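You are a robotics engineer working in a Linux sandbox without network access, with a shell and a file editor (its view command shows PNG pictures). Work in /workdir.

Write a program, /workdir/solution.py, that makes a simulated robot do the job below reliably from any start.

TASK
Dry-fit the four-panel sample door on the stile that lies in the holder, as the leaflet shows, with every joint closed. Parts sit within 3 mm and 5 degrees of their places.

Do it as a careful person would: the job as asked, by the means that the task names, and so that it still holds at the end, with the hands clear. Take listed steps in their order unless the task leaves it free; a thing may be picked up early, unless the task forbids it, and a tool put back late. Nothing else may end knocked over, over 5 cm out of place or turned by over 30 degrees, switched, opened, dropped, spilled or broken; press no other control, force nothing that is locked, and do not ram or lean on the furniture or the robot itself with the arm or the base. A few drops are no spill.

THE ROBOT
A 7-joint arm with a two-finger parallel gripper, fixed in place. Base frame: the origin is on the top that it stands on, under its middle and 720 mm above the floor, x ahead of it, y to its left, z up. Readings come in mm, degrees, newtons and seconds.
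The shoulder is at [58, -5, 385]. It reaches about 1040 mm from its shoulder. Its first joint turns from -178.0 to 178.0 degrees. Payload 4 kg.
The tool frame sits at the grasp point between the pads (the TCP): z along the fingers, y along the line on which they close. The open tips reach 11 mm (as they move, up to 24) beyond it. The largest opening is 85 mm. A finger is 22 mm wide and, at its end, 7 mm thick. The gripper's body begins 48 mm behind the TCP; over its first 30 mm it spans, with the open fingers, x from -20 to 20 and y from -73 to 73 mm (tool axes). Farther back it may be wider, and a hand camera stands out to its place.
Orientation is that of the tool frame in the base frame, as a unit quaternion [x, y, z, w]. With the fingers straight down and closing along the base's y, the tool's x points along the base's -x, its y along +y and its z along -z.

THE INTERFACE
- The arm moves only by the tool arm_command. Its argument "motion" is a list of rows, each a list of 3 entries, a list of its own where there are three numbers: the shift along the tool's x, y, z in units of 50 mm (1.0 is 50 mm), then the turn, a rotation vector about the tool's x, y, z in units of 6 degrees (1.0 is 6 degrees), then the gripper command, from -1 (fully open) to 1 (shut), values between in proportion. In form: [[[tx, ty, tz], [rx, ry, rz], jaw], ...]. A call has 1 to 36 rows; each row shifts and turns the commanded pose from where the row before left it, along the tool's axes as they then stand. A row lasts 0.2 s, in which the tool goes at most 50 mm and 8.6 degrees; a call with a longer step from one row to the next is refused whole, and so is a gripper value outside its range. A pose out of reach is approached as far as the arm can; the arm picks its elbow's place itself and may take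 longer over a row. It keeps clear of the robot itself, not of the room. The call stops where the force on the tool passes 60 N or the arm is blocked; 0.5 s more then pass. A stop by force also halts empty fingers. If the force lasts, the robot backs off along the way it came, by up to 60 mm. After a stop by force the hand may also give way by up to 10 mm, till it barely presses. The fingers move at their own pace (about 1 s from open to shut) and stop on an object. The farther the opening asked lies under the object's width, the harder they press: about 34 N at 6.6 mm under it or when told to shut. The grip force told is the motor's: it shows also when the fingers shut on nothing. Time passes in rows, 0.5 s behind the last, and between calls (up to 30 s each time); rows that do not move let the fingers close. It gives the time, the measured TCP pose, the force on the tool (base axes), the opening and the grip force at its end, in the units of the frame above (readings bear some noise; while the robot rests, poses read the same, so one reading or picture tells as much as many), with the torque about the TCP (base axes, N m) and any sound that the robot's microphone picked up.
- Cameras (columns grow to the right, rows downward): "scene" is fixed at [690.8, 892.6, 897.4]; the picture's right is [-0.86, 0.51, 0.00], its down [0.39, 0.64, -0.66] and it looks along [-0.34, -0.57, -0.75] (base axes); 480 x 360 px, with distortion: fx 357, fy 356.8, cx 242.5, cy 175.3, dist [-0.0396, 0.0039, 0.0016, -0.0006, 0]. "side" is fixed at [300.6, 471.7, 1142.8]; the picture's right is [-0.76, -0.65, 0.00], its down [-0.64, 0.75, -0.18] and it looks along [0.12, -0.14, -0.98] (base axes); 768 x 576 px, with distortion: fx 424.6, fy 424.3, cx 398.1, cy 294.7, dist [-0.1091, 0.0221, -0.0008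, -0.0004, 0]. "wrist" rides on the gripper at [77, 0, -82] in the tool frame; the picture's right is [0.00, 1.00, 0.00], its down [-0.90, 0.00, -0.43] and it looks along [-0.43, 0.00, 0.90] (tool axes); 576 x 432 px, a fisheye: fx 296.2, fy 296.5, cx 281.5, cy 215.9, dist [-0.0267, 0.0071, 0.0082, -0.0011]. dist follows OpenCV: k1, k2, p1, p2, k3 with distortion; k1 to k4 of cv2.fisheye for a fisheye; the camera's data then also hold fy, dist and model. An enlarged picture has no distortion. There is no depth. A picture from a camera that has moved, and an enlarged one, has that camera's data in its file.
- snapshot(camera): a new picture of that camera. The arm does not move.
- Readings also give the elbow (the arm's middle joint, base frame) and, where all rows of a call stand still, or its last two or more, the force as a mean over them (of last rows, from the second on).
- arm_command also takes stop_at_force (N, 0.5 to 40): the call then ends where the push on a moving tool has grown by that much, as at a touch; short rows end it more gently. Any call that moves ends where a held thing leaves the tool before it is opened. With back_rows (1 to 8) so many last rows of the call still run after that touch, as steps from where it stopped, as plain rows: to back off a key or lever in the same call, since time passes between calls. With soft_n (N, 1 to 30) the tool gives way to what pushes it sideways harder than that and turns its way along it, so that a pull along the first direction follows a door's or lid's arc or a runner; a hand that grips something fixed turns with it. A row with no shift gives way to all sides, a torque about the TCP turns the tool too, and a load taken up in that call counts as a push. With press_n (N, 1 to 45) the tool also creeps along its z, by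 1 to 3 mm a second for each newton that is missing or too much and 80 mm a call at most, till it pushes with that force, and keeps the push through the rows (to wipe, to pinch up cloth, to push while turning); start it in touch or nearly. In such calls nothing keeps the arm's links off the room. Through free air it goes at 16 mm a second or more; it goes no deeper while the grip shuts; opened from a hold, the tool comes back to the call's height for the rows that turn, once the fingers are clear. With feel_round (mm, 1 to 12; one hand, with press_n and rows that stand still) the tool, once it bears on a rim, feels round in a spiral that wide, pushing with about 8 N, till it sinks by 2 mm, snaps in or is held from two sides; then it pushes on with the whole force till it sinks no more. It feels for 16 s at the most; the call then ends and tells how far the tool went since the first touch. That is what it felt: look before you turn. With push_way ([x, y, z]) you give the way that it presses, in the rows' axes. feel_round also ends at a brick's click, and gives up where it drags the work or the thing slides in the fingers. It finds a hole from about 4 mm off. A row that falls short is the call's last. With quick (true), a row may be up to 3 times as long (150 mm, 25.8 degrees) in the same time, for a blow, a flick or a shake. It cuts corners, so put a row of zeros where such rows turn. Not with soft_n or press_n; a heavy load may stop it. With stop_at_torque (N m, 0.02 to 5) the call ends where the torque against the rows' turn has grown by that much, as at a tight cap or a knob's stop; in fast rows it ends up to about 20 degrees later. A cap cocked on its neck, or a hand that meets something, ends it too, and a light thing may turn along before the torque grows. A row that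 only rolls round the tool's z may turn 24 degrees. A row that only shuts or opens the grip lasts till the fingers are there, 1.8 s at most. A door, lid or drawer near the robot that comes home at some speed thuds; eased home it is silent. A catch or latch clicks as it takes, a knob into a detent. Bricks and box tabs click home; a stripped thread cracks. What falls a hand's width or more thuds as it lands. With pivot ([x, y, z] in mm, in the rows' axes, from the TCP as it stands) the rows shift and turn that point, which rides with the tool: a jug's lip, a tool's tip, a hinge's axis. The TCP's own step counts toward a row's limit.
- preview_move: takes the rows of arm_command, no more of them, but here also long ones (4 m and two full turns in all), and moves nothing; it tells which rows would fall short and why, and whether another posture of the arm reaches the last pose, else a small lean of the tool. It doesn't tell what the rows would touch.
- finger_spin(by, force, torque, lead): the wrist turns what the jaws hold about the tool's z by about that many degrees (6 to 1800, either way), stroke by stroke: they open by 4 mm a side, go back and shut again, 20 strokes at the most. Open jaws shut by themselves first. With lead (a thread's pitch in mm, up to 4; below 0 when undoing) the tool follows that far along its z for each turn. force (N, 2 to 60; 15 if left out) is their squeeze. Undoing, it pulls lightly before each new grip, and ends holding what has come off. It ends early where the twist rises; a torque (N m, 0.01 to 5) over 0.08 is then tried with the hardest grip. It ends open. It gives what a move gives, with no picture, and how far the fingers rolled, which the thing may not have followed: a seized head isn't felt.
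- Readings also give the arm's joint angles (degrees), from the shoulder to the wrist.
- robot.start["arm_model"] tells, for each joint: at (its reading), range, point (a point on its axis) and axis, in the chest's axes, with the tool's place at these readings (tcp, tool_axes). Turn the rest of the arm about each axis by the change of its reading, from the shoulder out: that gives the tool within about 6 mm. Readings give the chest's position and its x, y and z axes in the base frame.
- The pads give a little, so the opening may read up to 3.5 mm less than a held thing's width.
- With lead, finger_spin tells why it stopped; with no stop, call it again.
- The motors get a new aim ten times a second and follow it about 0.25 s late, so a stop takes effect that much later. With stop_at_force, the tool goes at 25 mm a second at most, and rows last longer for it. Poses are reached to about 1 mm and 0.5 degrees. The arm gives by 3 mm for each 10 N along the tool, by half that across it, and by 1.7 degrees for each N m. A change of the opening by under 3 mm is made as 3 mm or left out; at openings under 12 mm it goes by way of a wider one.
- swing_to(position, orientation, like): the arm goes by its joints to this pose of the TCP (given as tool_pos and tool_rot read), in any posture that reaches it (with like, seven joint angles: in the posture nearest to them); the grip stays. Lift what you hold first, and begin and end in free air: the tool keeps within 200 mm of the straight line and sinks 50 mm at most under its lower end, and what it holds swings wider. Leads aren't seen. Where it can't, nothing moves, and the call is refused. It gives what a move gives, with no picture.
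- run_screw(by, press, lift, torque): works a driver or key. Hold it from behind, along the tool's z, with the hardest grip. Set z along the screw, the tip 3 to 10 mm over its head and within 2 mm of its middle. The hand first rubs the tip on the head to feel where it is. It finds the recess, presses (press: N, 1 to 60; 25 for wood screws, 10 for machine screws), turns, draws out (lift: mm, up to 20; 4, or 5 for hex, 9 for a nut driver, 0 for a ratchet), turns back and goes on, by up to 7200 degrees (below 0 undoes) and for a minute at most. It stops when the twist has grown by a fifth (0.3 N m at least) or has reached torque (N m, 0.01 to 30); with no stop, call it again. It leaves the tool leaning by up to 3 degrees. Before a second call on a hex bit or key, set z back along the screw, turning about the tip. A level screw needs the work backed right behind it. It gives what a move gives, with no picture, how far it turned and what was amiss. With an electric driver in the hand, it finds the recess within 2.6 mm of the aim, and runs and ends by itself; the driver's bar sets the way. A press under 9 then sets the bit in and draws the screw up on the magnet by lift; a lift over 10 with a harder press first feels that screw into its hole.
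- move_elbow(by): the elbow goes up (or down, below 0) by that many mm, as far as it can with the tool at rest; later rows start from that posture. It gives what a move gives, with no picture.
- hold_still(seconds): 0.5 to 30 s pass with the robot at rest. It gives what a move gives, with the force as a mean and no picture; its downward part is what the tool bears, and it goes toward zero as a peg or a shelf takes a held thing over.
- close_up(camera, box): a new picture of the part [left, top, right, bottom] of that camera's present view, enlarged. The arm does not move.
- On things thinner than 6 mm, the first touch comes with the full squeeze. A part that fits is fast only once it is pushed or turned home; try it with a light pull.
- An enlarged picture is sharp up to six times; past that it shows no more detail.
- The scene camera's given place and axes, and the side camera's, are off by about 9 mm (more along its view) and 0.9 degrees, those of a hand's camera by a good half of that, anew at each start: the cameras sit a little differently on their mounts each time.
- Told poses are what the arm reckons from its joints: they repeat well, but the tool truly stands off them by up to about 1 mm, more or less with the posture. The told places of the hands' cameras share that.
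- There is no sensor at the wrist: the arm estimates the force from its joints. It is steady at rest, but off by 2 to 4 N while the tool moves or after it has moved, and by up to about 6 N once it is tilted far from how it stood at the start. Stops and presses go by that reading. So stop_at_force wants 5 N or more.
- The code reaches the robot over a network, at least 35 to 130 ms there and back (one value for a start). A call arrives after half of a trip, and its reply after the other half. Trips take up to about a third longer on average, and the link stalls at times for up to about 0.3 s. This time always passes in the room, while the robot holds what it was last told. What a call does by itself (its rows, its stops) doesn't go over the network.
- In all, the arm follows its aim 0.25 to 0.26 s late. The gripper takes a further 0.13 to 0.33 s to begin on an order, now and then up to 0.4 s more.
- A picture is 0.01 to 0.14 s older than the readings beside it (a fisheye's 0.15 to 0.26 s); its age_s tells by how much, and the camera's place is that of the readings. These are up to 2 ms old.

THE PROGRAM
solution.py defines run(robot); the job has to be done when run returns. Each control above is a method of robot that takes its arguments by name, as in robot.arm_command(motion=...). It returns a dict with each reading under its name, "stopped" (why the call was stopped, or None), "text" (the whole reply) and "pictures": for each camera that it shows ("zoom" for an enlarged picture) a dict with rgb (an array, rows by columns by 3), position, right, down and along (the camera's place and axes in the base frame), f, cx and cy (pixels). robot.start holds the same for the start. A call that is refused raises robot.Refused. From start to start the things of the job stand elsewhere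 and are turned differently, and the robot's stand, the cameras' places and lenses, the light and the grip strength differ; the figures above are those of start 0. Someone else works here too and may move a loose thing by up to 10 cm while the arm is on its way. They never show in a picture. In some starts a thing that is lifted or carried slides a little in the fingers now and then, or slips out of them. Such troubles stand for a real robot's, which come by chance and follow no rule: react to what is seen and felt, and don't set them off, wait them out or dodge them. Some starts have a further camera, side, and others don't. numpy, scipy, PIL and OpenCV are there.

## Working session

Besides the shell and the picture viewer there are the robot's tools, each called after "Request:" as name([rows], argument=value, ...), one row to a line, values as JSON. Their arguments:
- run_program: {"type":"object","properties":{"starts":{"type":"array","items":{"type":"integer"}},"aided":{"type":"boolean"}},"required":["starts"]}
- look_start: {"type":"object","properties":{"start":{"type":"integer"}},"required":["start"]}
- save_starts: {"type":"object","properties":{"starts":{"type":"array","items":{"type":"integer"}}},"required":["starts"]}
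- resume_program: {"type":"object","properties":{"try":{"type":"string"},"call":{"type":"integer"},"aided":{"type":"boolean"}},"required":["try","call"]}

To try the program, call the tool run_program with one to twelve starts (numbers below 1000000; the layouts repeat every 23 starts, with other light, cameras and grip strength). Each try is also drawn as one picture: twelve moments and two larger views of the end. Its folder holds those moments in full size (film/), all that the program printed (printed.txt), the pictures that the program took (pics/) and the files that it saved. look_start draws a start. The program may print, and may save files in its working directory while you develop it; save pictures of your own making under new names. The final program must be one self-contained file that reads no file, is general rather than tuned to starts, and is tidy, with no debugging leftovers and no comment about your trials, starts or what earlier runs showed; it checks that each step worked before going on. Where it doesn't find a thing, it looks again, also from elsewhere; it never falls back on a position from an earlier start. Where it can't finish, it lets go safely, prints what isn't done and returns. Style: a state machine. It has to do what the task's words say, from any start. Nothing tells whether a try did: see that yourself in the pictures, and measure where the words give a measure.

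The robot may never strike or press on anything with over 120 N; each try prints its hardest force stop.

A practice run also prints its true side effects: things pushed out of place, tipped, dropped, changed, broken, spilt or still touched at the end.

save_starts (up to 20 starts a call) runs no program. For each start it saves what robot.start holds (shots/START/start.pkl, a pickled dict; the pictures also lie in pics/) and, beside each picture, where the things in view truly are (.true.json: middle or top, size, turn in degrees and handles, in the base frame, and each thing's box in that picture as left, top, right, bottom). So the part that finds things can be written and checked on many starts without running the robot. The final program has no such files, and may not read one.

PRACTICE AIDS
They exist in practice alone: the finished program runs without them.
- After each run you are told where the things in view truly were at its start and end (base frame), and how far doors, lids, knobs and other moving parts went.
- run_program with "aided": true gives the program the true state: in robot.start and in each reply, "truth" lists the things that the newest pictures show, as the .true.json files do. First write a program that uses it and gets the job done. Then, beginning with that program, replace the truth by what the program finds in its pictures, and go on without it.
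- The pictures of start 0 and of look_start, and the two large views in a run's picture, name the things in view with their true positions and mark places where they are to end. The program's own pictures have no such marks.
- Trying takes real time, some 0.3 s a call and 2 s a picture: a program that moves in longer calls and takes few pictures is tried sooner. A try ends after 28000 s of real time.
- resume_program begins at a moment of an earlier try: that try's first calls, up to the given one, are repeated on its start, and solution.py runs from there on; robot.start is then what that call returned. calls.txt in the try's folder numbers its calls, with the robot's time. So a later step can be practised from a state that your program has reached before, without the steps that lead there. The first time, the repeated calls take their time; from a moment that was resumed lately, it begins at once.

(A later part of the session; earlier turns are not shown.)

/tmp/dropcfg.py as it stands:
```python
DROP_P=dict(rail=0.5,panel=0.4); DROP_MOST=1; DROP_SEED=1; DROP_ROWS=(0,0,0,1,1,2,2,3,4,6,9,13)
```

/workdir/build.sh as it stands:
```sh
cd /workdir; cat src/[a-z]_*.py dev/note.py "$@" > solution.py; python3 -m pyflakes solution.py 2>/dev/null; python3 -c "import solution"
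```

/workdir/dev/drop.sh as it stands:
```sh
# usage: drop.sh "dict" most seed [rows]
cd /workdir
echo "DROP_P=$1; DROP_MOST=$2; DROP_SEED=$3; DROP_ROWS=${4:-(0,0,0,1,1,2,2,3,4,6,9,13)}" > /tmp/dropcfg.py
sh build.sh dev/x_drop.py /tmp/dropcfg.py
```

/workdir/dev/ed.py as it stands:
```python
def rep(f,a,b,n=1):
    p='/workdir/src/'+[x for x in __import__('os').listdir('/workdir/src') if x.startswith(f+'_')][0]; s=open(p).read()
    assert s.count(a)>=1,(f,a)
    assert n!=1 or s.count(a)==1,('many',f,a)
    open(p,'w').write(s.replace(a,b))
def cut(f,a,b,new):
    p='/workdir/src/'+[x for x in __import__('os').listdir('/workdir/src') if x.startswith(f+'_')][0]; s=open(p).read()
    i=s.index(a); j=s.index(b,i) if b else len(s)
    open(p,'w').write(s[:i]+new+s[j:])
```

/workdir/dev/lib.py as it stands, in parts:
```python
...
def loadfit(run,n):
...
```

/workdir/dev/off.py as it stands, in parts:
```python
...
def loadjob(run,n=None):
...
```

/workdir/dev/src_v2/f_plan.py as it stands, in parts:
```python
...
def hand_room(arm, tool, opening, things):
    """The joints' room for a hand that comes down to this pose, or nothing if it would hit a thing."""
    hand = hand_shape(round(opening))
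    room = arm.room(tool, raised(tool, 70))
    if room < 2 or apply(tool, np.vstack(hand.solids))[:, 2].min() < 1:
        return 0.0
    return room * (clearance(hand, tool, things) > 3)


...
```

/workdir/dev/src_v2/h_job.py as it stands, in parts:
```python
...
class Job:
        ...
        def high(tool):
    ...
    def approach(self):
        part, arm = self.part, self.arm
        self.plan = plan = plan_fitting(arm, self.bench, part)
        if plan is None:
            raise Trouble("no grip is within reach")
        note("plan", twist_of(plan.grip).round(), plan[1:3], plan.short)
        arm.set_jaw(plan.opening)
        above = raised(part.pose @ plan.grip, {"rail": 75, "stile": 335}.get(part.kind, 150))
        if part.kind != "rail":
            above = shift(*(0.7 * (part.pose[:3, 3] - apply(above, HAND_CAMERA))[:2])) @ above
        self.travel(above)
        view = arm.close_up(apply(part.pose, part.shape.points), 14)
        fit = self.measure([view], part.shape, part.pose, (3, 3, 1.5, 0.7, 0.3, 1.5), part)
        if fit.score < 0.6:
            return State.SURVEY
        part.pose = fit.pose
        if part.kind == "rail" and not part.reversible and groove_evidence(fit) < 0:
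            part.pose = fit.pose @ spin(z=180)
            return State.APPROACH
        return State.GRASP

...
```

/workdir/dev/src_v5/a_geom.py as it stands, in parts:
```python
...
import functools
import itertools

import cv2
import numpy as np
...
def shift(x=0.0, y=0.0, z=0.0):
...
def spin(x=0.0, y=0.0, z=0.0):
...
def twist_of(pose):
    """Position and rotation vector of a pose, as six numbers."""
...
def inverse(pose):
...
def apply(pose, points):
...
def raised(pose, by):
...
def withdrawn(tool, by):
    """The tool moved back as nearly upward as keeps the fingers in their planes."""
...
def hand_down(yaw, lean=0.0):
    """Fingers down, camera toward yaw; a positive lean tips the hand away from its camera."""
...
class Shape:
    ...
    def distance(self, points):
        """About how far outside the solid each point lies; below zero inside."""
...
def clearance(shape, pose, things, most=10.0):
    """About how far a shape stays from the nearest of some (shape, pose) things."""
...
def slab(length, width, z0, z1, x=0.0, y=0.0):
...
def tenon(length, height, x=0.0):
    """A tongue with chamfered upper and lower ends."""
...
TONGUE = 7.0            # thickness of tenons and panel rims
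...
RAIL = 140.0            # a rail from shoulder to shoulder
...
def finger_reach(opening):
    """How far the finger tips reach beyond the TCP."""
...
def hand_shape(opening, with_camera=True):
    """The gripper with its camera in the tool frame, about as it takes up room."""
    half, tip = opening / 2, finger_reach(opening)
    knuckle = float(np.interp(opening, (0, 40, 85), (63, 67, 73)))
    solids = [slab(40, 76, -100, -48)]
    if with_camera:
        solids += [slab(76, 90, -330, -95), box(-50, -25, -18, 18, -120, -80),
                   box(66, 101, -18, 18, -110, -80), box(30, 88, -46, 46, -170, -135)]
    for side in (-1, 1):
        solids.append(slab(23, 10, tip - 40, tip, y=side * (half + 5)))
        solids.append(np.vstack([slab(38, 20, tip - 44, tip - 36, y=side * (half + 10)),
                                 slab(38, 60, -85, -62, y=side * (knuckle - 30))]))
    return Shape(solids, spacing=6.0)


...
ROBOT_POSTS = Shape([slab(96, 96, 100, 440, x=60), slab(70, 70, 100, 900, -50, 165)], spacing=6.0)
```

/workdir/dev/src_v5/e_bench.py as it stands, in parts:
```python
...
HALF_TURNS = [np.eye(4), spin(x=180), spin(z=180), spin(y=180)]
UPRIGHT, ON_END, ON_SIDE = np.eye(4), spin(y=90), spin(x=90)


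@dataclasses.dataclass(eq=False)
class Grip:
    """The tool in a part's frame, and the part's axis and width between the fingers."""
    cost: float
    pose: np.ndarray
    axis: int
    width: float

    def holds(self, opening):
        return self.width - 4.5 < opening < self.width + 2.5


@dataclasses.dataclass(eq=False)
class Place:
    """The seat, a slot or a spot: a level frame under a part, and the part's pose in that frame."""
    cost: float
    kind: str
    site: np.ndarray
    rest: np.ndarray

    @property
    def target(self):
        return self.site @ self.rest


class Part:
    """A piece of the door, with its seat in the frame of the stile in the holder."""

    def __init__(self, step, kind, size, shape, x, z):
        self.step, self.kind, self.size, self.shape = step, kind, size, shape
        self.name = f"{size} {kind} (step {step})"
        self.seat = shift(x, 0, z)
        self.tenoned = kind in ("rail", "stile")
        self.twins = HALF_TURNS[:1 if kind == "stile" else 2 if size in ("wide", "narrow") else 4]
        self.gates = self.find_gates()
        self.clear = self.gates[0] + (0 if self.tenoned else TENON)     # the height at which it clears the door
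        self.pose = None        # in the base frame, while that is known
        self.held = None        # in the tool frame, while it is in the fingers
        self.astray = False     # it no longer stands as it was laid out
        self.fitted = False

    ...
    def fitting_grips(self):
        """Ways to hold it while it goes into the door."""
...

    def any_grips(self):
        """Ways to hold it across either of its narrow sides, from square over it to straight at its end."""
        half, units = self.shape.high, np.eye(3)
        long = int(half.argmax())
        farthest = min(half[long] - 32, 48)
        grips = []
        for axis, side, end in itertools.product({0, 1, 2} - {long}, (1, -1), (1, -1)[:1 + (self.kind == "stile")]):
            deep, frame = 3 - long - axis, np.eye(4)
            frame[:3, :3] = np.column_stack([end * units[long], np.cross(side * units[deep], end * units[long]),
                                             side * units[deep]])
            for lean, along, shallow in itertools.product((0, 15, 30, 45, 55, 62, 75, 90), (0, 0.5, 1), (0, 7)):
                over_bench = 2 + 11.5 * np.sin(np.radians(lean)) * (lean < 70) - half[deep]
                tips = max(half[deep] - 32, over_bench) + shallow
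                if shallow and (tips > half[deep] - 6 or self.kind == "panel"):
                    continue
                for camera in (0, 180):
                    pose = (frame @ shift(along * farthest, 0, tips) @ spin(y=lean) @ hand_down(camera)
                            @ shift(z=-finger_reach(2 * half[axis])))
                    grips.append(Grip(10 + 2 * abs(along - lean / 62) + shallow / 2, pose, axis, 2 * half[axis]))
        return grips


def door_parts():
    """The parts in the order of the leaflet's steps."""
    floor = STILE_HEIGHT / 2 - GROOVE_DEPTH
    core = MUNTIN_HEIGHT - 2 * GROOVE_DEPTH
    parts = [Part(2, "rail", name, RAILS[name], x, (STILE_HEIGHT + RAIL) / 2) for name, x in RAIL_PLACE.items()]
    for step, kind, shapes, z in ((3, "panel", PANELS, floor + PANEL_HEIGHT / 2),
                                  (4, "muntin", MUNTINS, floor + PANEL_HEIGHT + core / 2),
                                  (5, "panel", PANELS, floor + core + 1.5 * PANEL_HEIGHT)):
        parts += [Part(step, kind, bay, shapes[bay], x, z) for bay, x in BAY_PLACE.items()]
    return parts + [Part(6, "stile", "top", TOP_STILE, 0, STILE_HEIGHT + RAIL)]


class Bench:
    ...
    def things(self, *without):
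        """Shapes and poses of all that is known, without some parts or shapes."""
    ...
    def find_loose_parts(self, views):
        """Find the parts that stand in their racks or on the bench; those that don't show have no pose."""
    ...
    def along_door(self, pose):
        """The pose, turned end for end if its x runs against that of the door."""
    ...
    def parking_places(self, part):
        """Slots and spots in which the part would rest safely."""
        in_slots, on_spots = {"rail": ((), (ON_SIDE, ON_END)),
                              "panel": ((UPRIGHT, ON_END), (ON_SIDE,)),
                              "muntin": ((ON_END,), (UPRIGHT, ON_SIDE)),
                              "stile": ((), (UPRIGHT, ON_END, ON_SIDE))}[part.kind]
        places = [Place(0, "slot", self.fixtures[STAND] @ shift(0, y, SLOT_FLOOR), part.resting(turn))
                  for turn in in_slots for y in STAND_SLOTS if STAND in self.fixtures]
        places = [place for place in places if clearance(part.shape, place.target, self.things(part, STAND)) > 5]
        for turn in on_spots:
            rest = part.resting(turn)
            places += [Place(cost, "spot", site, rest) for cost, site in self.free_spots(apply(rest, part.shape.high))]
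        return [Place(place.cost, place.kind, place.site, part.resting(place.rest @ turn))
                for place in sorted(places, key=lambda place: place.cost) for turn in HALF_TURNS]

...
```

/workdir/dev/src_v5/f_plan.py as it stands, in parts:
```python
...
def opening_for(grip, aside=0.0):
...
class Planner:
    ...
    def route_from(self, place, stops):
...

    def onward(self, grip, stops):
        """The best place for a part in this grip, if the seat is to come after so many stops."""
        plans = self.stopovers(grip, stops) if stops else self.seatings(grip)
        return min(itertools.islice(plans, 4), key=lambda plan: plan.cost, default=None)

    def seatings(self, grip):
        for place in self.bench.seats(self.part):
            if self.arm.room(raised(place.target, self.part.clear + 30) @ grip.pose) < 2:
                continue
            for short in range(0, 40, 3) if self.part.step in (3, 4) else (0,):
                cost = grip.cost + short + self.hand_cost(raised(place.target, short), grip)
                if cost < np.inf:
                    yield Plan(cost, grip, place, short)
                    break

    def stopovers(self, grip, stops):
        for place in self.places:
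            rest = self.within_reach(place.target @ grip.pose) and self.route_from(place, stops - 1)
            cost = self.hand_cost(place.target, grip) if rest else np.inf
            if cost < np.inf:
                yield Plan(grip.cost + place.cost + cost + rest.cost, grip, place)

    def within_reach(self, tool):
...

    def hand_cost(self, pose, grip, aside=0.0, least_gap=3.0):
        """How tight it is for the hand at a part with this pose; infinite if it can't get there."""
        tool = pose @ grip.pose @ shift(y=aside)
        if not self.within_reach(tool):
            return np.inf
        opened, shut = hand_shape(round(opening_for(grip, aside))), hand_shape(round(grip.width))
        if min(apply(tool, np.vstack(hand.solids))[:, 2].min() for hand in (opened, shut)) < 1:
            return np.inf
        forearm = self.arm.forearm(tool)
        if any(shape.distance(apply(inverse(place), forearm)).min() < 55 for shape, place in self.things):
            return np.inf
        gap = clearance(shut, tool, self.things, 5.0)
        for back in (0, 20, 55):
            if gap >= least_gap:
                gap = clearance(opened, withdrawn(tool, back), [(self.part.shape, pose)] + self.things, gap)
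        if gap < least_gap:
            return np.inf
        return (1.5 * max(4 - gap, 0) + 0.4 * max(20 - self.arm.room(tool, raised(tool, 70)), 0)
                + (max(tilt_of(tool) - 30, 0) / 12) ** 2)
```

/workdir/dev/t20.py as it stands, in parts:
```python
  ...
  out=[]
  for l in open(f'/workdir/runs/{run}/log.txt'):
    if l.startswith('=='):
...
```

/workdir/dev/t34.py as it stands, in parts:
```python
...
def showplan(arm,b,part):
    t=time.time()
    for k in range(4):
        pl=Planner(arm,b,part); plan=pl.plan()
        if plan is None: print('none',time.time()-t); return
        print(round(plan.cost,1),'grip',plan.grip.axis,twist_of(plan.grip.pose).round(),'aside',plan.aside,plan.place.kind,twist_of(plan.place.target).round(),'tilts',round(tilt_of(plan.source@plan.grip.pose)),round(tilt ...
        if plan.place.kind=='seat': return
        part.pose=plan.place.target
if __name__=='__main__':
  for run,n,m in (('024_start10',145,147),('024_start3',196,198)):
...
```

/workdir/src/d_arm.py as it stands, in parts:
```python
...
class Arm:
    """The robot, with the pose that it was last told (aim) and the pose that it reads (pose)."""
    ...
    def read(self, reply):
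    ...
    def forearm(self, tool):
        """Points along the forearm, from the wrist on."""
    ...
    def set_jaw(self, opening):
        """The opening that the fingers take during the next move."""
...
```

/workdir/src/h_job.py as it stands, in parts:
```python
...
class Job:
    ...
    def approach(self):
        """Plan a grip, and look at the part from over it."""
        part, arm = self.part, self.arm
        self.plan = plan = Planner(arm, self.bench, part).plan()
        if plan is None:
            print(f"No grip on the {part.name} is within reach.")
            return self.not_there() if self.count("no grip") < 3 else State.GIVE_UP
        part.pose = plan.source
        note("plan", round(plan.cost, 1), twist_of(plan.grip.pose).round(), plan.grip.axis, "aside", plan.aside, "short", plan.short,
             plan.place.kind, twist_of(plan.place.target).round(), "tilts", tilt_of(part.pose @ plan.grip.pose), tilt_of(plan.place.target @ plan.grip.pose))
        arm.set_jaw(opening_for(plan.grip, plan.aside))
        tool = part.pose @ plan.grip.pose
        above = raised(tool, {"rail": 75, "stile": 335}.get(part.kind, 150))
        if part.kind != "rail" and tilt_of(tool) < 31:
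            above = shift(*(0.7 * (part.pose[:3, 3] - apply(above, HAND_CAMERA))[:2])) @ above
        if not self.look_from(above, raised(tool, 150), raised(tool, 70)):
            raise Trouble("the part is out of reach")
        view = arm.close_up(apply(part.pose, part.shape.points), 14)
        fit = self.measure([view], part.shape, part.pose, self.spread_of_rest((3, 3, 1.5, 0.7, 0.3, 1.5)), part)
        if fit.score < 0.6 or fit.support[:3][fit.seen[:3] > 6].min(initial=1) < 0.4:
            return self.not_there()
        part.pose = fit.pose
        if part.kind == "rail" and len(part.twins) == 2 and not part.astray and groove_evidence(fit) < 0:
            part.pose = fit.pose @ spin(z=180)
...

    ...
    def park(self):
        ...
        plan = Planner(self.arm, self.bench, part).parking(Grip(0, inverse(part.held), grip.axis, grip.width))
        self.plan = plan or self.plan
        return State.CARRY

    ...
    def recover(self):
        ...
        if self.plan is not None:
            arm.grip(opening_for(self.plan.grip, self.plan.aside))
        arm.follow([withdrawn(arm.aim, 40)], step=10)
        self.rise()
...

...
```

```bash
cd /workdir && cat > /tmp/e3.py <<'EOF'
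exec(open('/workdir/dev/ed.py').read())
rep('a','''        solids.append(slab(23, 10, tip - 40, tip, y=side * (half + 5)))
''','''        solids.append(np.vstack([slab(23, 7.5, tip - 40, tip, y=side * (half + 3.75)),
                                 slab(23, 11, tip - 40, tip - 30, y=side * (half + 5.5))]))
''')
cut('e','    def any_grips(self):','def door_parts','''    def sides(self):
        """(closing axis, depth axis, frame) for each side to take it from; frames have x along it and z outward."""
        units, long = np.eye(3), int(self.shape.high.argmax())
        ends = (1, -1) if self.kind == "stile" else (1,)
        for axis, side, end in itertools.product({0, 1, 2} - {long}, (1, -1), ends):
            deep, frame = 3 - long - axis, np.eye(4)
            x, z = end * units[long], side * units[deep]
            frame[:3, :3] = np.column_stack([x, np.cross(z, x), z])
            yield axis, deep, frame

    def any_grips(self):
        """Ways to hold it across either of its narrow sides, from square over it to straight at its end."""
        half, grips = self.shape.high, []
        farthest = min(half.max() - 32, 48)
        for (axis, deep, frame), lean, along in itertools.product(self.sides(), (0, 15, 30, 45, 55, 62, 75, 90),
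                                                                  (0, 0.5, 1)):
            over_bench = 2 + 11.5 * np.sin(np.radians(lean)) * (lean < 70) - half[deep]
            deepest = max(half[deep] - 32, over_bench)
            for shallow in (0, 7) if deepest + 13 <= half[deep] and self.kind != "panel" else (0,):
                grips += grips_at(frame @ shift(along * farthest, 0, deepest + shallow), lean, axis, 2 * half[axis],
                                  10 + 2 * abs(along - lean / 62) + shallow / 2)
        return grips

    def slight_grips(self):
        """Ways to get some hold of it among other things: anywhere along it, by a mere edge or by a tenon."""
        half, grips = self.shape.high, []
        farthest = {"rail": RAIL / 2 - 8, "stile": 80}.get(self.kind, half.max() - 16)
        for axis, deep, frame in self.sides():
            by_rim = self.kind == "panel" and axis == 1
            holds = [(along, half[deep], TONGUE if by_rim else 2 * half[axis], depth)
                     for along in np.linspace(0, farthest, 5) for depth in ((9,) if by_rim else (9, 14, 22))]
            if self.kind == "rail":
                tongue = (half[0] - 9, TONGUE / 2)
                holds += [(RAIL / 2 + 13.5, tongue[deep], 2 * tongue[axis], depth) for depth in (10, 14, 20)]
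            for (along, top, width, depth), lean in itertools.product(holds, (0, 20, -20, 40)):
                grips += grips_at(frame @ shift(along, 0, top - depth), lean, axis, width,
                                  28 + along / 20 + abs(lean) / 20 - depth / 3)
        return grips


def grips_at(tips, lean, axis, width, cost):
    """The two grips, with the camera on either side, that have the finger tips at this frame."""
    return [Grip(cost, tips @ spin(y=lean) @ hand_down(camera) @ shift(z=-finger_reach(width)), axis, width)
            for camera in (0, 180)]


''')
cut('f','@dataclasses.dataclass\nclass Plan:','    def onward(self, grip, stops):','''@dataclasses.dataclass
class Plan:
    cost: float
    grip: Grip
    place: Place
    short: float = 0.0          # how far above the place the hand has to let go
    source: np.ndarray = None   # the pose of the part that the grip refers to
    opening: float = 0.0        # of the hand as it comes down
    aside: float = 0.0          # how far off centre it comes down


class Planner:
    """Searches the grips of a part, and the places where it could be put down and taken anew."""

    MOST_TILT = 63.0
    MOST_STOPS = 3

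    def __init__(self, arm, bench, part):
        self.arm, self.bench, self.part = arm, bench, part
        self.things = bench.things(part) + [(ROBOT_POSTS, np.eye(4))]
        self.onward, self.route, self.entry = map(functools.cache, (self.onward, self.route, self.entry))
        self.fitting_grips, self.any_grips, self.slight_grips = (
            sorted(grips, key=cost_of) for grips in (part.fitting_grips(), part.any_grips(), part.slight_grips()))

    @functools.cached_property
    def places(self):
        return self.bench.parking_places(self.part)

    def plan(self):
        """The first leg of the way with the fewest stops from where the part is to its seat."""
        here = Place(0, "here", self.part.pose, np.eye(4))
        return next(filter(None, (self.route(here, stops) for stops in range(self.MOST_STOPS + 1))), None)

    def parking(self, grip):
        """Where to put the part down from the grip in which it is."""
        return next(filter(None, (self.onward(grip, stops) for stops in (1, 2))), None)

    def route(self, place, stops):
        """The best way to take the part from a place, if its seat is to come after so many stops."""
        grips = self.any_grips + self.slight_grips * (place.kind == "here") if stops else self.fitting_grips
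        best = None
        for grip, twin in itertools.product(grips, range(len(self.part.twins))):
            if best and grip.cost >= (best.grip.cost + 4 if stops else best.cost):
                break
            source = place.target @ self.part.twins[twin]
            if not self.within_reach(source @ grip.pose) or (stops and not self.entry(place, twin, grip)):
                continue
            onward = self.onward(grip, stops)
            if onward and (not best or onward.cost < best.cost) and self.entry(place, twin, grip):
                cost, opening, aside = self.entry(place, twin, grip)
                if not best or onward.cost + cost < best.cost:
                    best = Plan(onward.cost + cost, grip, onward.place, onward.short, source, opening, aside)
        return best

    def entry(self, place, twin, grip):
        """(cost, opening, how far off centre) with which the hand gets round the part, if it does."""
        source = place.target @ self.part.twins[twin]
        options = [(abs(aside), grip.opening(2 * abs(aside)), aside) for aside in (0, 4, -4, 9, -9)]
        if place.kind == "here":
            options += [(12, min(grip.width + 5 + 2 * abs(aside), Arm.FULL_OPENING), aside) for aside in (0, 3, -3)]
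        for cost, opening, aside in options:
            cost += self.hand_cost(source, grip, opening, aside, least_gap=1)
            if cost < np.inf:
                return cost, opening, aside
        return None

''')
rep('f','min(itertools.islice(plans, 4), key=lambda plan: plan.cost, default=None)','min(itertools.islice(plans, 4), key=cost_of, default=None)')
rep('f','self.route_from(place, stops - 1)','self.route(place, stops - 1)')
rep('f','self.hand_cost(raised(place.target, short), grip)','self.hand_cost(raised(place.target, short), grip, grip.opening())')
rep('f','self.hand_cost(place.target, grip) if','self.hand_cost(place.target, grip, grip.opening()) if')
rep('f','def hand_cost(self, pose, grip, aside=0.0,','def hand_cost(self, pose, grip, opening, aside=0.0,')
rep('f','hand_shape(round(opening_for(grip, aside)))','hand_shape(round(opening))')
rep('e','''        return self.width - 4.5 < opening < self.width + 2.5
''','''        return self.width - 4.5 < opening < self.width + 2.5

    def opening(self, extra=0.0):
        """An opening that leaves the fingers well clear of the part."""
        return min(self.width + (24 if self.width > 35 else 16) + extra, Arm.FULL_OPENING)
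''')
rep('e','''UPRIGHT, ON_END, ON_SIDE = np.eye(4), spin(y=90), spin(x=90)
''','''UPRIGHT, ON_END, ON_SIDE = np.eye(4), spin(y=90), spin(x=90)
cost_of = operator.attrgetter("cost")
''')
rep('e','sorted(places, key=lambda place: place.cost)','sorted(places, key=cost_of)')
rep('a','import itertools\n','import itertools\nimport operator\n')
rep('h','arm.set_jaw(opening_for(plan.grip, plan.aside))','arm.set_jaw(plan.opening)')
rep('h','arm.grip(opening_for(self.plan.grip, self.plan.aside))','arm.grip(self.plan.opening)')
rep('h','"aside", plan.aside,','plan.grip.width, "open", plan.opening, "aside", plan.aside,')
rep('h','''        self.plan = plan or self.plan
''','''        if plan:
            self.plan = dataclasses.replace(self.plan, place=plan.place, short=0.0)
''')
EOF
python3 /tmp/e3.py; sh build.sh
sed -i "s/'aside',plan.aside/plan.grip.width,'open',plan.opening,'aside',plan.aside/" dev/t34.py
cat > dev/t38.py <<'EOF'
# t38.py RUN [k-th found, default last]: plan offline for a found part
import re
src=open('/workdir/dev/t34.py').read().split("if __name__")[0]; exec(src)
def found(run,k=-1):
    L=open(f'/workdir/runs/{run}/log.txt').read().split('\n'); out=[]
    for l in L:
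        if l.startswith('survey'): n=int(l.split('#')[1])
        if l.startswith('hunt'): name=l[5:l.index(')')+1]
        if l.startswith('found'): out.append((n,int(l.split('#')[1]),name))
    n,m,name=out[k]
    arm,b,V=loadjob(run,n)
    b.find_loose_parts(V)
    part=[p for p in b.parts if p.name==name][0]; part.pose=loadfit(run,m)['pose']; part.astray=True
    if part.kind=='stile': part.pose=b.along_door(part.pose)
    return arm,b,part
if __name__=='__main__':
    arm,b,part=found(sys.argv[1],int(sys.argv[2]) if len(sys.argv)>2 else -1)
    print(sys.argv[1],part.name,twist_of(part.pose)); showplan(arm,b,part)
EOF
nproc; for r in 027_start24 027_start25 027_start27 025_start4; do python3 dev/t38.py $r > /tmp/o_$r.txt 2>&1 & done; wait; cat /tmp/o_027* /tmp/o_025*
```

```text
2
027_start24 lock rail (step 2) [348.83 159.83  22.97 -70.42  68.66  70.42]
59.7 grip 1 [-14.   0.  99. 163.  -0.  76.] 7.0 open 12.0 aside 0 spot [ 382. -238.   25.   91.   52.  -91.] tilts 40 40 t 53.9
15.5 grip 1 [ 10.   0.  65. 166.  -0. -69.] 26.0 open 42.0 aside 0 seat [266. 255. 122.  -0.  -0.  90.] tilts 45 45 t 55.0
027_start25 narrow rail (step 2) [ 161.23 -292.14   12.11   84.29   37.21   36.74]
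38.5 grip 0 [   0.   20.   63.  101. -101.   42.] 40.0 open 45.0 aside 0 seat [434.  60. 122.   0.  -0.  45.] tilts 45 45 t 1.5
027_start27 narrow rail (step 2) [337.12 213.16  19.57 -70.55 -68.32 -70.91]
none 53.68490505218506
025_start4 short muntin (step 4) [430.86 367.8   11.99 -64.41 -76.32  75.94]
53.4 grip 2 [  40.   20.    0.  -42. -101.  101.] 30.0 open 46.0 aside 0 slot [176. 652.  68. -75. -65. -75.] tilts 45 45 t 153.8
24.9 grip 1 [ 29.  -0. -12.  -0. -45.  -0.] 26.0 open 42.0 aside 0 spot [ 358. -273.   15.  180.    0.   -0.] tilts 45 45 t 171.8
5.3 grip 1 [ 18.   0.  17. 178.  -0.  23.] 26.0 open 42.0 aside 0 seat [266. 181. 121.   0.   0. -90.] tilts 15 15 t 172.9
```

```bash
cd /workdir && cat > /tmp/p1.py <<'EOF'
import sys; sys.argv=['x']
src=open('/workdir/dev/t38.py').read().split("if __name__=='__main__':\n    arm")[0]; exec(src)
arm,b,part=found('027_start27')
import cProfile,pstats
pl=Planner(arm,b,part)
pr=cProfile.Profile(); pr.enable(); pl.plan(); pr.disable()
pstats.Stats(pr).sort_stats('cumtime').print_stats(14)
print(len(pl.any_grips),len(pl.slight_grips))
for s,p in pl.things:
    d=clearance(part.shape,part.pose,[(s,p)],30)
    if d<30: print(s.high,twist_of(p),d)
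rows=[]
for g in pl.slight_grips:
  for t in part.twins:
    tool=part.pose@t@g.pose
    if pl.within_reach(tool):
        op=hand_shape(round(g.width+5))
        rows.append((min(clearance(op,withdrawn(tool,k),[(part.shape,part.pose)]+pl.things,5) for k in (0,20,55)),clearance(op,tool,[(part.shape,part.pose)],5),g.width,twist_of(t@g.pose).round()))
rows.sort(key=lambda r:-r[0])
for r in rows[:6]: print(r)
EOF
python3 /tmp/p1.py 2>&1 | grep -v "^$" | cut -c1-150
```

```text
         29250841 function calls (29012025 primitive calls) in 42.947 seconds
   Ordered by: cumulative time
   List reduced from 182 to 14 due to restriction <14>
   ncalls  tottime  percall  cumtime  percall filename:lineno(function)
        1    0.000    0.000   42.947   42.947 /workdir/src/f_plan.py:35(plan)
        1    0.000    0.000   42.947   42.947 {built-in method builtins.next}
        5    0.000    0.000   42.947    8.589 /workdir/src/f_plan.py:38(<genexpr>)
    120/4    0.295    0.002   42.947   10.737 /workdir/src/f_plan.py:44(route)
    10617    0.145    0.000   37.275    0.004 /workdir/src/f_plan.py:99(hand_cost)
255791/17715    0.115    0.000   35.083    0.002 {built-in method builtins.min}
  210/102    0.001    0.000   33.747    0.331 /workdir/src/f_plan.py:73(onward)
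   546/30    0.033    0.000   33.589    1.120 /workdir/src/f_plan.py:88(stopovers)
     3081    0.048    0.000   29.223    0.009 /workdir/src/f_plan.py:61(entry)
    16285    1.225    0.000   28.059    0.002 /workdir/src/a_geom.py:171(clearance)
   494268    6.512    0.000   12.297    0.000 /workdir/src/a_geom.py:156(nearby)
    99599    0.100    0.000    7.900    0.000 /workdir/src/f_plan.py:95(within_reach)
    98030    3.233    0.000    7.337    0.000 /workdir/src/d_arm.py:43(posture)
  1774001    7.043    0.000    7.043    0.000 {method 'reduce' of 'numpy.ufunc' objects}
384 576
[235.  50.  36.] [264.68 270.34   0.     0.01   0.    90.02] 6.821348771042572
[212.  13.  20.] [370.29 257.83  19.82   0.43   0.27  88.43] 5.207211698351273
(np.float64(2.499999999999997), np.float64(2.499999999999997), 7.0, array([  23.,   -0.,  -92.,  103.,   -0., -147.]))
(np.float64(2.158982447334729), np.float64(2.499999999999997), 7.0, array([  19.,   -0.,  -92.,  103.,   -0., -147.]))
(np.float64(2.0502844639904545), np.float64(2.499999999999997), 7.0, array([  23.,   -0.,   92.,   -0., -110.,   -0.]))
(np.float64(2.0502844639904403), np.float64(2.4999999999999956), 7.0, array([  23.,    0.,   92.,  147.,   -0., -103.]))
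(np.float64(2.0), np.float64(2.0), 7.0, array([ 21.,  -0.,  84.,  -0., -90.,  -0.]))
(np.float64(2.0), np.float64(2.0), 7.0, array([  21.,    0.,   84.,  127.,   -0., -127.]))
```

```bash
cd /workdir && cat > /tmp/e4.py <<'EOF'
exec(open('/workdir/dev/ed.py').read())
cut('f','        forearm = self.arm.forearm(tool)','        return (1.5 * max(4 - gap','''        limb = np.vstack([self.arm.forearm(tool), apply(tool, np.outer((0, -90, -180, -270), (0, 0, 1)))])
        distances = [shape.distance(apply(inverse(place), limb)) for shape, place in self.things]
        if min(distance[:4].min() for distance in distances) < 55:
            return np.inf
        things = [thing for thing, distance in zip(self.things, distances) if distance.min() < 130]
        gap = clearance(shut, tool, things, 5.0)
        for stand in (withdrawn(tool, back) for back in (0, 20, 55)):
            gap = clearance(opened, stand, things, gap)
            if gap < least_gap or clearance(opened, stand, [(self.part.shape, pose)], 2.0) < 1:
                return np.inf
''')
EOF
python3 /tmp/e4.py; sh build.sh; for r in 027_start27 025_start4; do python3 dev/t38.py $r > /tmp/o_$r.txt 2>&1 & done; wait; cat /tmp/o_027_start27* /tmp/o_025*
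```

```text
027_start27 narrow rail (step 2) [337.12 213.16  19.57 -70.55 -68.32 -70.91]
64.9 grip 1 [  19.   -0.   92.   -0. -110.   -0.] 7.0 open 12.0 aside 0 spot [ 345. -286.   20. -127.   -0. -127.] tilts 20 20 t 5.2
20.8 grip 1 [  3.   0.  45. 175.  -0. -44.] 26.0 open 42.0 aside 0 seat [265. 450. 122.   0.   0.  90.] tilts 62 28 t 5.4
025_start4 short muntin (step 4) [430.86 367.8   11.99 -64.41 -76.32  75.94]
53.4 grip 2 [  40.   20.    0.  -42. -101.  101.] 30.0 open 46.0 aside 0 slot [176. 652.  68. -75. -65. -75.] tilts 45 45 t 54.3
24.9 grip 1 [ 29.  -0. -12.  -0. -45.  -0.] 26.0 open 42.0 aside 0 spot [ 358. -273.   15.  180.    0.   -0.] tilts 45 45 t 61.3
5.3 grip 1 [ 18.   0.  17. 178.  -0.  23.] 26.0 open 42.0 aside 0 seat [266. 181. 121.   0.   0. -90.] tilts 15 15 t 61.9
```

```bash
cd /workdir && sh dev/drop.sh "dict(rail=0.6,panel=0.6,muntin=0.4,stile=0.5)" 1 1; cat > dev/sum.sh <<'EOF'
for d in /workdir/runs/$1*; do echo "#### $d"; grep -n "== GIVE\|== PARK\|== SET_DOWN\|^found\|^INDUCE\|^felt\|^plan.*spot\|^plan.*slot \|^plan [0-9][0-9]\.\|== RAKE" $d/log.txt | sed 's/  */ /g; s/\. / /g; s/\(\.[0-9]\)[0-9]*/\1/g; s/ (step .)//' | cut -c1-${2:-130} | head -${3:-30}; echo "blocked $(grep -c BLOCKED $d/log.txt)" $(grep -h "^gap" $d/log.txt | tr -d '\n' | sed 's/gap//g; s/  */ /g' | cut -c1-200); done
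EOF
```

```text
(no output)
```

Request:
run_program(starts=[24,25,27,29], aided=true)

```text
start 24: the program ran to its end; ended at 913 s after 375 calls; force stops 0; side effects: pd rail lock on the floor; picture: runs/028_start24/film.png
truly, at the start (base frame, mm): door stile middle [369.0, 289.0, 20.0], turned 91.0 degrees; wide door rail middle [181.0, -120.0, 104.0], turned 118.0 degrees; lock rail middle [357.0, -25.0, 104.0], turned 118.0 degrees; narrow door rail middle [269.0, -72.0, 104.0], turned 118.0 degrees; short raised panel middle [363.0, 677.0, 47.0], turned 113.0 degrees; short raised panel middle [253.0, 629.0, 47.0], turned 113.0 degrees; short muntin middle [423.0, 445.0, 15.0], turned 96.0 degrees; long raised panel middle [308.0, 653.0, 47.0], turned 113.0 degrees; long raised panel middle [198.0, 606.0, 47.0], turned 113.0 degrees; long muntin middle [431.0, 228.0, 15.0], turned 89.0 degrees; door stile middle [265.0, 270.0, 32.0], turned 90.0 degrees
truly, at the end (base frame, mm): door stile middle [369.0, 289.0, 20.0], turned 91.0 degrees; wide door rail middle [181.0, -120.0, 104.0], turned 118.0 degrees; lock rail middle [1189.0, 149.0, -707.0], turned 73.0 degrees; narrow door rail middle [265.0, 450.0, 122.0], turned 90.0 degrees; short raised panel middle [363.0, 677.0, 47.0], turned 113.0 degrees; short raised panel middle [253.0, 629.0, 47.0], turned 113.0 degrees; short muntin middle [423.0, 445.0, 15.0], turned 96.0 degrees; long raised panel middle [308.0, 653.0, 47.0], turned 113.0 degrees; long raised panel middle [198.0, 606.0, 47.0], turned 113.0 degrees; long muntin middle [431.0, 228.0, 15.0], turned 89.0 degrees; door stile middle [265.0, 270.0, 32.0], turned 90.0 degrees; leaflet middle [-27.0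, 541.0, 133.0], turned 93.0 degrees; panel stand middle [280.0, 641.0, 10.0], turned 113.0 degrees
CARRY: the arm stopped short: INDUCED DROP at row 0
CARRY: the arm stopped short: INDUCED DROP at row 2
No grip on the lock rail (step 2) is within reach.
No grip on the lock rail (step 2) is within reach.
Not done, still to fit: wide rail (step 2), lock rail (step 2), short panel (step 3), long panel (step 3), short muntin (step 4), long muntin (step 4), short panel (step 5), long panel (step 5), top stile (step 6).

start 25: the program ran to its end; ended at 1023 s after 434 calls; force stops 0; side effects: none; picture: runs/028_start25/film.png
truly, at the start (base frame, mm): door stile middle [365.0, -145.0, 20.0], turned 47.0 degrees; wide door rail middle [-55.0, -218.0, 104.0], turned 53.0 degrees; lock rail middle [105.0, -338.0, 104.0], turned 53.0 degrees; narrow door rail middle [25.0, -278.0, 104.0], turned 53.0 degrees; short raised panel middle [684.0, 148.0, 47.0], turned 61.0 degrees; short raised panel middle [579.0, 207.0, 47.0], turned 61.0 degrees; short muntin middle [537.0, -75.0, 15.0], turned 43.0 degrees; long raised panel middle [631.0, 178.0, 47.0], turned 61.0 degrees; long raised panel middle [526.0, 236.0, 47.0], turned 61.0 degrees; long muntin middle [341.0, -262.0, 15.0], turned 49.0 degrees; door stile middle [308.0, -67.0, 32.0], turned 45.0 degrees
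truly, at the end (base frame, mm): door stile middle [365.0, -145.0, 20.0], turned 47.0 degrees; wide door rail middle [-55.0, -218.0, 104.0], turned 53.0 degrees; lock rail middle [237.0, -257.0, 53.0], turned 168.0 degrees; narrow door rail middle [435.0, 61.0, 122.0], turned 45.0 degrees; short raised panel middle [684.0, 148.0, 47.0], turned 61.0 degrees; short raised panel middle [579.0, 207.0, 47.0], turned 61.0 degrees; short muntin middle [537.0, -75.0, 15.0], turned 43.0 degrees; long raised panel middle [631.0, 178.0, 47.0], turned 61.0 degrees; long raised panel middle [526.0, 236.0, 47.0], turned 61.0 degrees; long muntin middle [341.0, -262.0, 15.0], turned 49.0 degrees; door stile middle [308.0, -67.0, 32.0], turned 45.0 degrees; rail block middle [25.0, -278.0, 17.0], turned 53.0 degrees
CARRY: the arm stopped short: INDUCED DROP at row 3
GRASP: the arm stopped short: stopped in row 8: the held thing left the tool; the commanded pose is now the measured one
CARRY: the arm stopped short: INDUCED DROP at row 1
Not done, still to fit: wide rail (step 2), lock rail (step 2), short panel (step 3), long panel (step 3), short muntin (step 4), long muntin (step 4), short panel (step 5), long panel (step 5), top stile (step 6).

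start 27: the program ran to its end; ended at 1260 s after 572 calls; force stops 0; side effects: none; picture: runs/028_start27/film.png
truly, at the start (base frame, mm): door stile middle [367.0, 257.0, 20.0], turned 88.0 degrees; wide door rail middle [178.0, -50.0, 104.0], turned 68.0 degrees; lock rail middle [364.0, -125.0, 104.0], turned 68.0 degrees; narrow door rail middle [271.0, -88.0, 104.0], turned 68.0 degrees; short raised panel middle [355.0, 624.0, 47.0], turned 82.0 degrees; short raised panel middle [237.0, 641.0, 47.0], turned 82.0 degrees; short muntin middle [448.0, 425.0, 15.0], turned 88.0 degrees; long raised panel middle [296.0, 633.0, 47.0], turned 82.0 degrees; long raised panel middle [177.0, 650.0, 47.0], turned 82.0 degrees; long muntin middle [438.0, 151.0, 15.0], turned 87.0 degrees; door stile middle [265.0, 270.0, 32.0], turned 90.0 degrees; rail block middle [271.0, -88.0, 17.0], turned 68.0 degrees
truly, at the end (base frame, mm): door stile middle [367.0, 257.0, 20.0], turned 88.0 degrees; wide door rail middle [265.0, 101.0, 122.0], turned 91.0 degrees; lock rail middle [265.0, 256.0, 122.0], turned 90.0 degrees; narrow door rail middle [265.0, 451.0, 122.0], turned 90.0 degrees; short raised panel middle [355.0, 624.0, 47.0], turned 82.0 degrees; short raised panel middle [254.0, 624.0, 27.0], turned 81.0 degrees; short muntin middle [448.0, 425.0, 15.0], turned 88.0 degrees; long raised panel middle [304.0, 632.0, 47.0], turned 82.0 degrees; long raised panel middle [177.0, 650.0, 47.0], turned 82.0 degrees; long muntin middle [438.0, 151.0, 15.0], turned 87.0 degrees; door stile middle [265.0, 270.0, 32.0], turned 90.0 degrees; leaflet middle [-18.0, 617.0, 133.0], turned 80.0 degrees; panel stand middle [266.0, 637.0,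 10.0], turned 82.0 degrees
CARRY: the arm stopped short: INDUCED DROP at row 9
GRASP: the part is not in the fingers as it should be
CARRY: the arm stopped short: INDUCED DROP at row 1
No grip on the short panel (step 3) is within reach.
Not done, still to fit: short panel (step 3), long panel (step 3), short muntin (step 4), long muntin (step 4), short panel (step 5), long panel (step 5), top stile (step 6).

start 29: the program ran to its end; ended at 841 s after 599 calls; force stops 0; side effects: none; picture: runs/028_start29/film.png
truly, at the start (base frame, mm): door stile middle [365.0, 259.0, 20.0], turned 92.0 degrees; wide door rail middle [204.0, -123.0, 104.0], turned 111.0 degrees; lock rail middle [390.0, -50.0, 104.0], turned 111.0 degrees; narrow door rail middle [297.0, -87.0, 104.0], turned 111.0 degrees; short raised panel middle [332.0, 587.0, 47.0], turned 82.0 degrees; short raised panel middle [213.0, 604.0, 47.0], turned 82.0 degrees; short muntin middle [429.0, 444.0, 15.0], turned 80.0 degrees; long raised panel middle [272.0, 595.0, 47.0], turned 82.0 degrees; long raised panel middle [153.0, 613.0, 47.0], turned 82.0 degrees; long muntin middle [425.0, 206.0, 15.0], turned 84.0 degrees; door stile middle [265.0, 270.0, 32.0], turned 90.0 degrees; leaflet middle [-41.0, 554.0, 133.0], turned 95.0 degrees; panel stand middle [243.0, 600.0, 10.0], turned 82.0 degrees
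truly, at the end (base frame, mm): door stile middle [365.0, 259.0, 20.0], turned 92.0 degrees; wide door rail middle [204.0, -123.0, 104.0], turned 111.0 degrees; lock rail middle [390.0, -50.0, 104.0], turned 111.0 degrees; narrow door rail middle [189.0, 430.0, 39.0], turned 88.0 degrees; short raised panel middle [332.0, 587.0, 47.0], turned 82.0 degrees; short raised panel middle [213.0, 604.0, 47.0], turned 82.0 degrees; short muntin middle [429.0, 444.0, 15.0], turned 80.0 degrees; long raised panel middle [280.0, 594.0, 47.0], turned 82.0 degrees; long raised panel middle [153.0, 613.0, 47.0], turned 82.0 degrees; long muntin middle [425.0, 206.0, 15.0], turned 83.0 degrees; door stile middle [265.0, 270.0, 32.0], turned 90.0 degrees; leaflet middle [-41.0, 554.0, 133.0], turned 95.0 degrees; panel stand middle [243.0, 600.0, 10.0], turned 82.0 degrees
CARRY: the arm stopped short: INDUCED DROP at row 13
Not done, still to fit: wide rail (step 2), lock rail (step 2), narrow rail (step 2), short panel (step 3), long panel (step 3), short muntin (step 4), long muntin (step 4), short panel (step 5), long panel (step 5), top stile (step 6).
```

```bash
cd /workdir; sh dev/sum.sh 028 130 30
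```

```text
#### /workdir/runs/028_start24
51:INDUCE narrow rail 0
74:found [ 270.8 -72.6 103.2 -93.2 -153.7 0.1] 0.9 [0.9 0.9 0.8 0.9 0.8 0.9] #19
127:INDUCE lock rail 2
150:found [271.1 267.8 24.1 72.8 58.5 -60.3] 0.6 [0.9 0.9 0.0 0.8 0.5 0.9] #36
192:found [265.8 266.9 27.9 -69.3 69.2 69.3] 0.9 [0.9 1 0.0 1 0.8 1 ] #41
294:found [ 181.2 -119.4 102.7 -91.9 -154.2 -0.2] 0.8 [0.9 0.7 0.8 0.7 0.9 0.8 ] #52
341:== GIVE_UP lock rail 901.6 [78.7, 25.5, -2.4, 75.0, 1.2, 67.5, -0.4]
blocked 0 [-1.4 -1.4]
#### /workdir/runs/028_start25
51:INDUCE narrow rail 3
74:found [ 169.4 -292.2 12.2 83.7 39.1 38.8] 0.9 [0.9 0.9 0.9 0.9 0.9 0.9] #19
77:plan 43.5 [ 0 16 92 84 -84 59.] 0 22.0 open 38.0 aside 0 short 0.0 spot [ -81 -443 13 76 58 58.] tilts 20.0 19.9
96:plan 13.7 [ -0 13 63 101 101 -42.] 0 40.0 open 64.0 aside 0 short 0 seat [434 60 122 0 -0 45.] tilts 45.1 44.9
125:found [ -76.4 -443.7 12.6 75.8 58 57.5] 0.9 [0.9 0.9 0.9 0.9 1 0.9] #29
128:plan 13.7 [ -0 13 63 101 101 -42.] 0 40.0 open 64.0 aside 0 short 0 seat [434 60 122 0 -0 45.] tilts 45.1 44.9
179:INDUCE lock rail 1
268:found [ 350.8 -160.2 18.6 0.4 -0.3 -133 ] 0.8 [0.1 0.8 0.7 0.8 0.5 0.7] #52
362:== GIVE_UP lock rail 1018.6 [-74.4, 4.5, 3.6, 116.9, -17.3, 68.7, 127.8]
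blocked 0 [0.7 0.7]
#### /workdir/runs/028_start27
51:INDUCE narrow rail 9
74:found [141.3 237.1 13.4 82.4 39.6 38.5] 0.9 [0.9 0.9 0.9 0.9 0.9 0.9] #19
77:plan 31.3 [ -0 14 35 91 91 -52.] 0 40.0 open 64.0 aside 0 short 0.0 spot [ 345 -274 13 52 91 91.] tilts 29.1 29.9
98:plan 13.5 [ -0 -13 39 -101 -101 -42.] 0 40.0 open 64.0 aside 0 short 0 seat [265 450 122 0 -0 90.] tilts 44.7 44.9
129:plan 13.6 [ -0 -13 39 -101 -101 -42.] 0 40.0 open 64.0 aside 0 short 0 seat [265 450 122 0 -0 90.] tilts 45.1 44.9
271:plan 26.6 [ 25 0 26 178 -0 23.] 1 16.0 open 32.0 aside 0 short 21 seat [265 180 79 0 0 -90.] tilts 14.9 14.9
280:INDUCE short panel 1
330:found [253.6 624.5 27.1 -67.6 79.8 -73.6] 0.8 [0.7 0.8 0.8 0.8 0.8 0.8] #77
442:found [ 303.2 632 45.7 -127.1 -110.1 13.8] 0.8 [0.8 0.8 0.8 0.8 0.9 0.9] #90
492:== GIVE_UP short panel 1255.2 [78.0, 55.0, -3.2, 39.7, 5.9, 86.1, 83.0]
blocked 0 [-0.6 -0.7] [-0.8 -1. ] [-1.4 -1.4]
#### /workdir/runs/028_start29
50:INDUCE narrow rail 13
73:found [456.1 356.7 28.7 11.3 105.4 -15.1] 0.8 [0.8 0.9 0.7 0.8 0.8 0.9] #19
76:plan 19.0 [ -7 0 17 166 -0 69.] 1 26.0 open 42.0 aside 0 short 0 seat [265 471 122 0 -0 90.] tilts 29.7 45.0
284:== PARK narrow rail 361.9 [39.4, 40.1, -13.7, 131.0, 40.3, -32.4, 1.3]
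299:plan 19.6 [ -7 0 41 166 -0 69.] 1 26.0 open 42.0 aside 0 short 0 seat [265 471 122 0 -0 90.] tilts 45.1 45.0
319:== SET_DOWN narrow rail 426.6 [40.5, 35.4, -12.4, 129.8, 47.9, -28.9, -9.3]
348:found [280.2 595.3 48 -11 12.9 -97.6] 0.7 [0.7 0.7 0.8 0.7 0.8 0.7] #94
369:found [ 347.6 -254.9 95.7 -0 -0.1 90.7] 0.8 [0.7 0.8 0.8 0.8 0.7 0.8] #97
574:== PARK narrow rail 760.0 [50.1, 47.6, -5.7, 73.8, -18.7, 75.1, -47.6]
678:== GIVE_UP narrow rail 829.3 [50.0, 47.3, -6.1, 74.4, -18.6, 74.4, -48.0]
blocked 28
```

```bash
cd /workdir && head -32 runs/028_start29/log.txt | cut -c1-190 | sed 's/  */ /g'
```

```text
== FIND_DOOR 0.0 [68.5, 20.3, -4.2, 91.0, 1.6, 68.7, 107.0]
swing [ 59.82 0.77 0. 115.63 25.28 78.36 -125.43] [63.8, 0.8, 4.4, 115.6, 25.2, 78.3, -124.7] None [-0.29 -0.53 0.03 -0.15 -0.08 -0.23]
swing [60.02 8.1 0. 99.27 0.06 60.63 -0.27] [54.6, 8.4, -5.8, 99.0, 0.8, 60.7, -0.6] None [-0.17 0.56 0.27 0.2 -0.11 -0.14]
== CALIBRATE 26.3 [55.0, 8.2, -5.9, 99.2, 1.4, 60.4, -1.8]
swing [ 71.69 29.67 0. 80.36 10.65 69.6 -89.73] [71.8, 29.7, 0.5, 80.3, 10.3, 69.6, -89.0] None [ 0.14 -0.26 -0.45 0. -0.05 -0.28]
swing [ 65.87 9.9 0. 109.15 0.15 35.95 -0.32] [64.1, 9.9, -1.5, 109.3, 0.0, 35.6, 0.0] None [0.13 0.1 0.02 0.24 0.18 0.06]
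swing [ 62.67 29.76 0. 80.21 -10.63 69.13 86.71] [62.9, 29.6, 0.6, 80.5, -11.0, 68.9, 87.1] None [-0.11 -0.3 0.21 -0.26 0.04 0.07]
swing [28.67 29.05 0. 82.41 -0.04 83.54 -0.14] [28.1, 29.2, -0.6, 82.3, 0.2, 83.7, -0.3] None [-0.31 0.25 0.7 0.08 -0.16 0.13]
swing [ 34.98 -4.47 0. 125.4 11.67 58.98 -92.48] [35.1, -4.5, 0.5, 125.4, 11.6, 59.0, -92.2] None [-0.46 0.41 -0.35 -0.05 -0.05 0.15]
 fit [ 5.91 -1.29 0.16 -0.07 -0.07 0.09] sup [0.69 0.81 0.83 0.82 0.74 0.71] seen [ 15. 135. 115. 97. 66. 79.] score 0.8 #1
 fit [-5.97 3.14 2.35 -0.02 -0.03 0.08] sup [1. 1. 1. 1. 1. 1.] seen [ 14. 167. 57. 163. 13. 94.] score 1.0 #2
 fit [11.97 10.24 -0.7 -0.17 0.09 -0.09] sup [0.92 0.79 0.79 0.78 0.68 0.66] seen [ 10. 154. 124. 120. 66. 78.] score 0.8 #3
 fit [-7.52 8.39 0.4 0.13 -0.36 0.08] sup [1. 1. 1. 1. 1. 1.] seen [ 12. 153. 29. 128. 22. 100.] score 1.0 #4
 fit [-8.19 -0.39 -2.6 -0.41 -0.29 0.18] sup [1. 1. 1. 1. 1. 1.] seen [ 15. 156. 172. 75. 98. 90.] score 1.0 #5
 fit [ 3.8 -1.12 0.39 0.02 0.06 0.03] sup [0.13 1. 0.96 1. 0.87 0.99] seen [ 12. 154. 77. 125. 55. 78.] score 0.94 #6
mount [ 1.65 2.79 2.33 -0.54 0.02 0.05] door [265.67 290.05 31.9 0.01 -0.01 90.05] 2
 fit [-0.34 -0.01 -0.09 -0. -0.01 0.03] sup [0.69 0.81 0.83 0.82 0.74 0.71] seen [ 16. 134. 115. 96. 66. 79.] score 0.8 #7
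 fit [ 2.61 0.14 0.41 -0. -0. -0.02] sup [0.9 0.83 0.9 0.83 0.68 0.71] seen [ 14. 203. 29. 198. 22. 102.] score 0.83 #8
 fit [ 1.66 -0.08 -0.42 0.01 -0.03 -0.09] sup [0.28 0.82 0.82 0.82 0.69 0.7 ] seen [ 10. 151. 124. 116. 67. 78.] score 0.79 #9
 fit [ 1.38 0.26 -0.1 -0.01 -0.02 0.02] sup [0.18 0.99 0.62 1. 0.59 0.98] seen [ 12. 131. 28. 109. 23. 93.] score 0.92 #10
 fit [ 1.58 0.26 -0.55 0. -0.05 0.05] sup [0.15 0.98 0.97 0.99 0.96 0.97] seen [ 16. 132. 146. 64. 90. 84.] score 0.9 #11
 fit [-0.28 -0.16 0.4 0.01 -0. -0.01] sup [0.03 1. 0.97 1. 0.87 0.99] seen [ 12. 156. 83. 126. 58. 79.] score 0.93 #12
mount [ 1.19 3.08 2.24 -0.59 0.08 0.06] door [265.4 291.21 32.12 0.01 -0.01 90.05] 6
== SURVEY 69.0 [34.5, 2.4, 0.2, 133.0, 14.0, 44.8, -96.0]
swing [ 51.61 3.1 0. 113.19 25.72 77.83 -124.01] [41.7, 3.6, -10.3, 112.8, 26.2, 78.3, -124.6] None [-0.26 0.49 -0.18 -0.27 0.1 0.07]
swing [50.13 4.94 0. 99.49 0.01 73.57 -0.26] [47.7, 4.9, -2.4, 99.7, 0.2, 73.2, -0.4] None [ 0.07 -0.3 0.15 -0.04 0.26 0.07]
survey #13
place [(0.66, array([0.6 , 0.68])), (0.88, array([0.93, 0.76])), (0.58, array([0.58, 0.57]))]
slots [[0.65, 0.52, 0.92], [0.88, 0.57, 0.77], [0.78, 0.86, 0.7]]
place [(0.72, array([0.86, 0.71])), (0.72, array([0.86, 0.71])), (0.72, array([0.85, 0.71]))]
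slots [[0.87, 0.63, 0.91, 0.67], [0.51, 0.94, 0.49, 0.92], [0.87, 0.63, 0.91, 0.67], [0.51, 0.94, 0.49, 0.92]]
place [(0.97, array([1. , 0.98])), (0.81, array([0.25, 0.87]))]
```

```bash
cd /workdir && cat dev/t31.py | head -20; python3 dev/t31.py 3 028_start29:7 028_start29:8 028_start29:9 028_start29:10 028_start29:11 028_start29:12
```

```text
exec(open('/workdir/dev/off.py').read())
ims=[]
for a in sys.argv[2:]:
    run,n=a.split(':'); ims+=drawfit(loadfit(run,int(n)))
mont(ims,int(sys.argv[1]))
```

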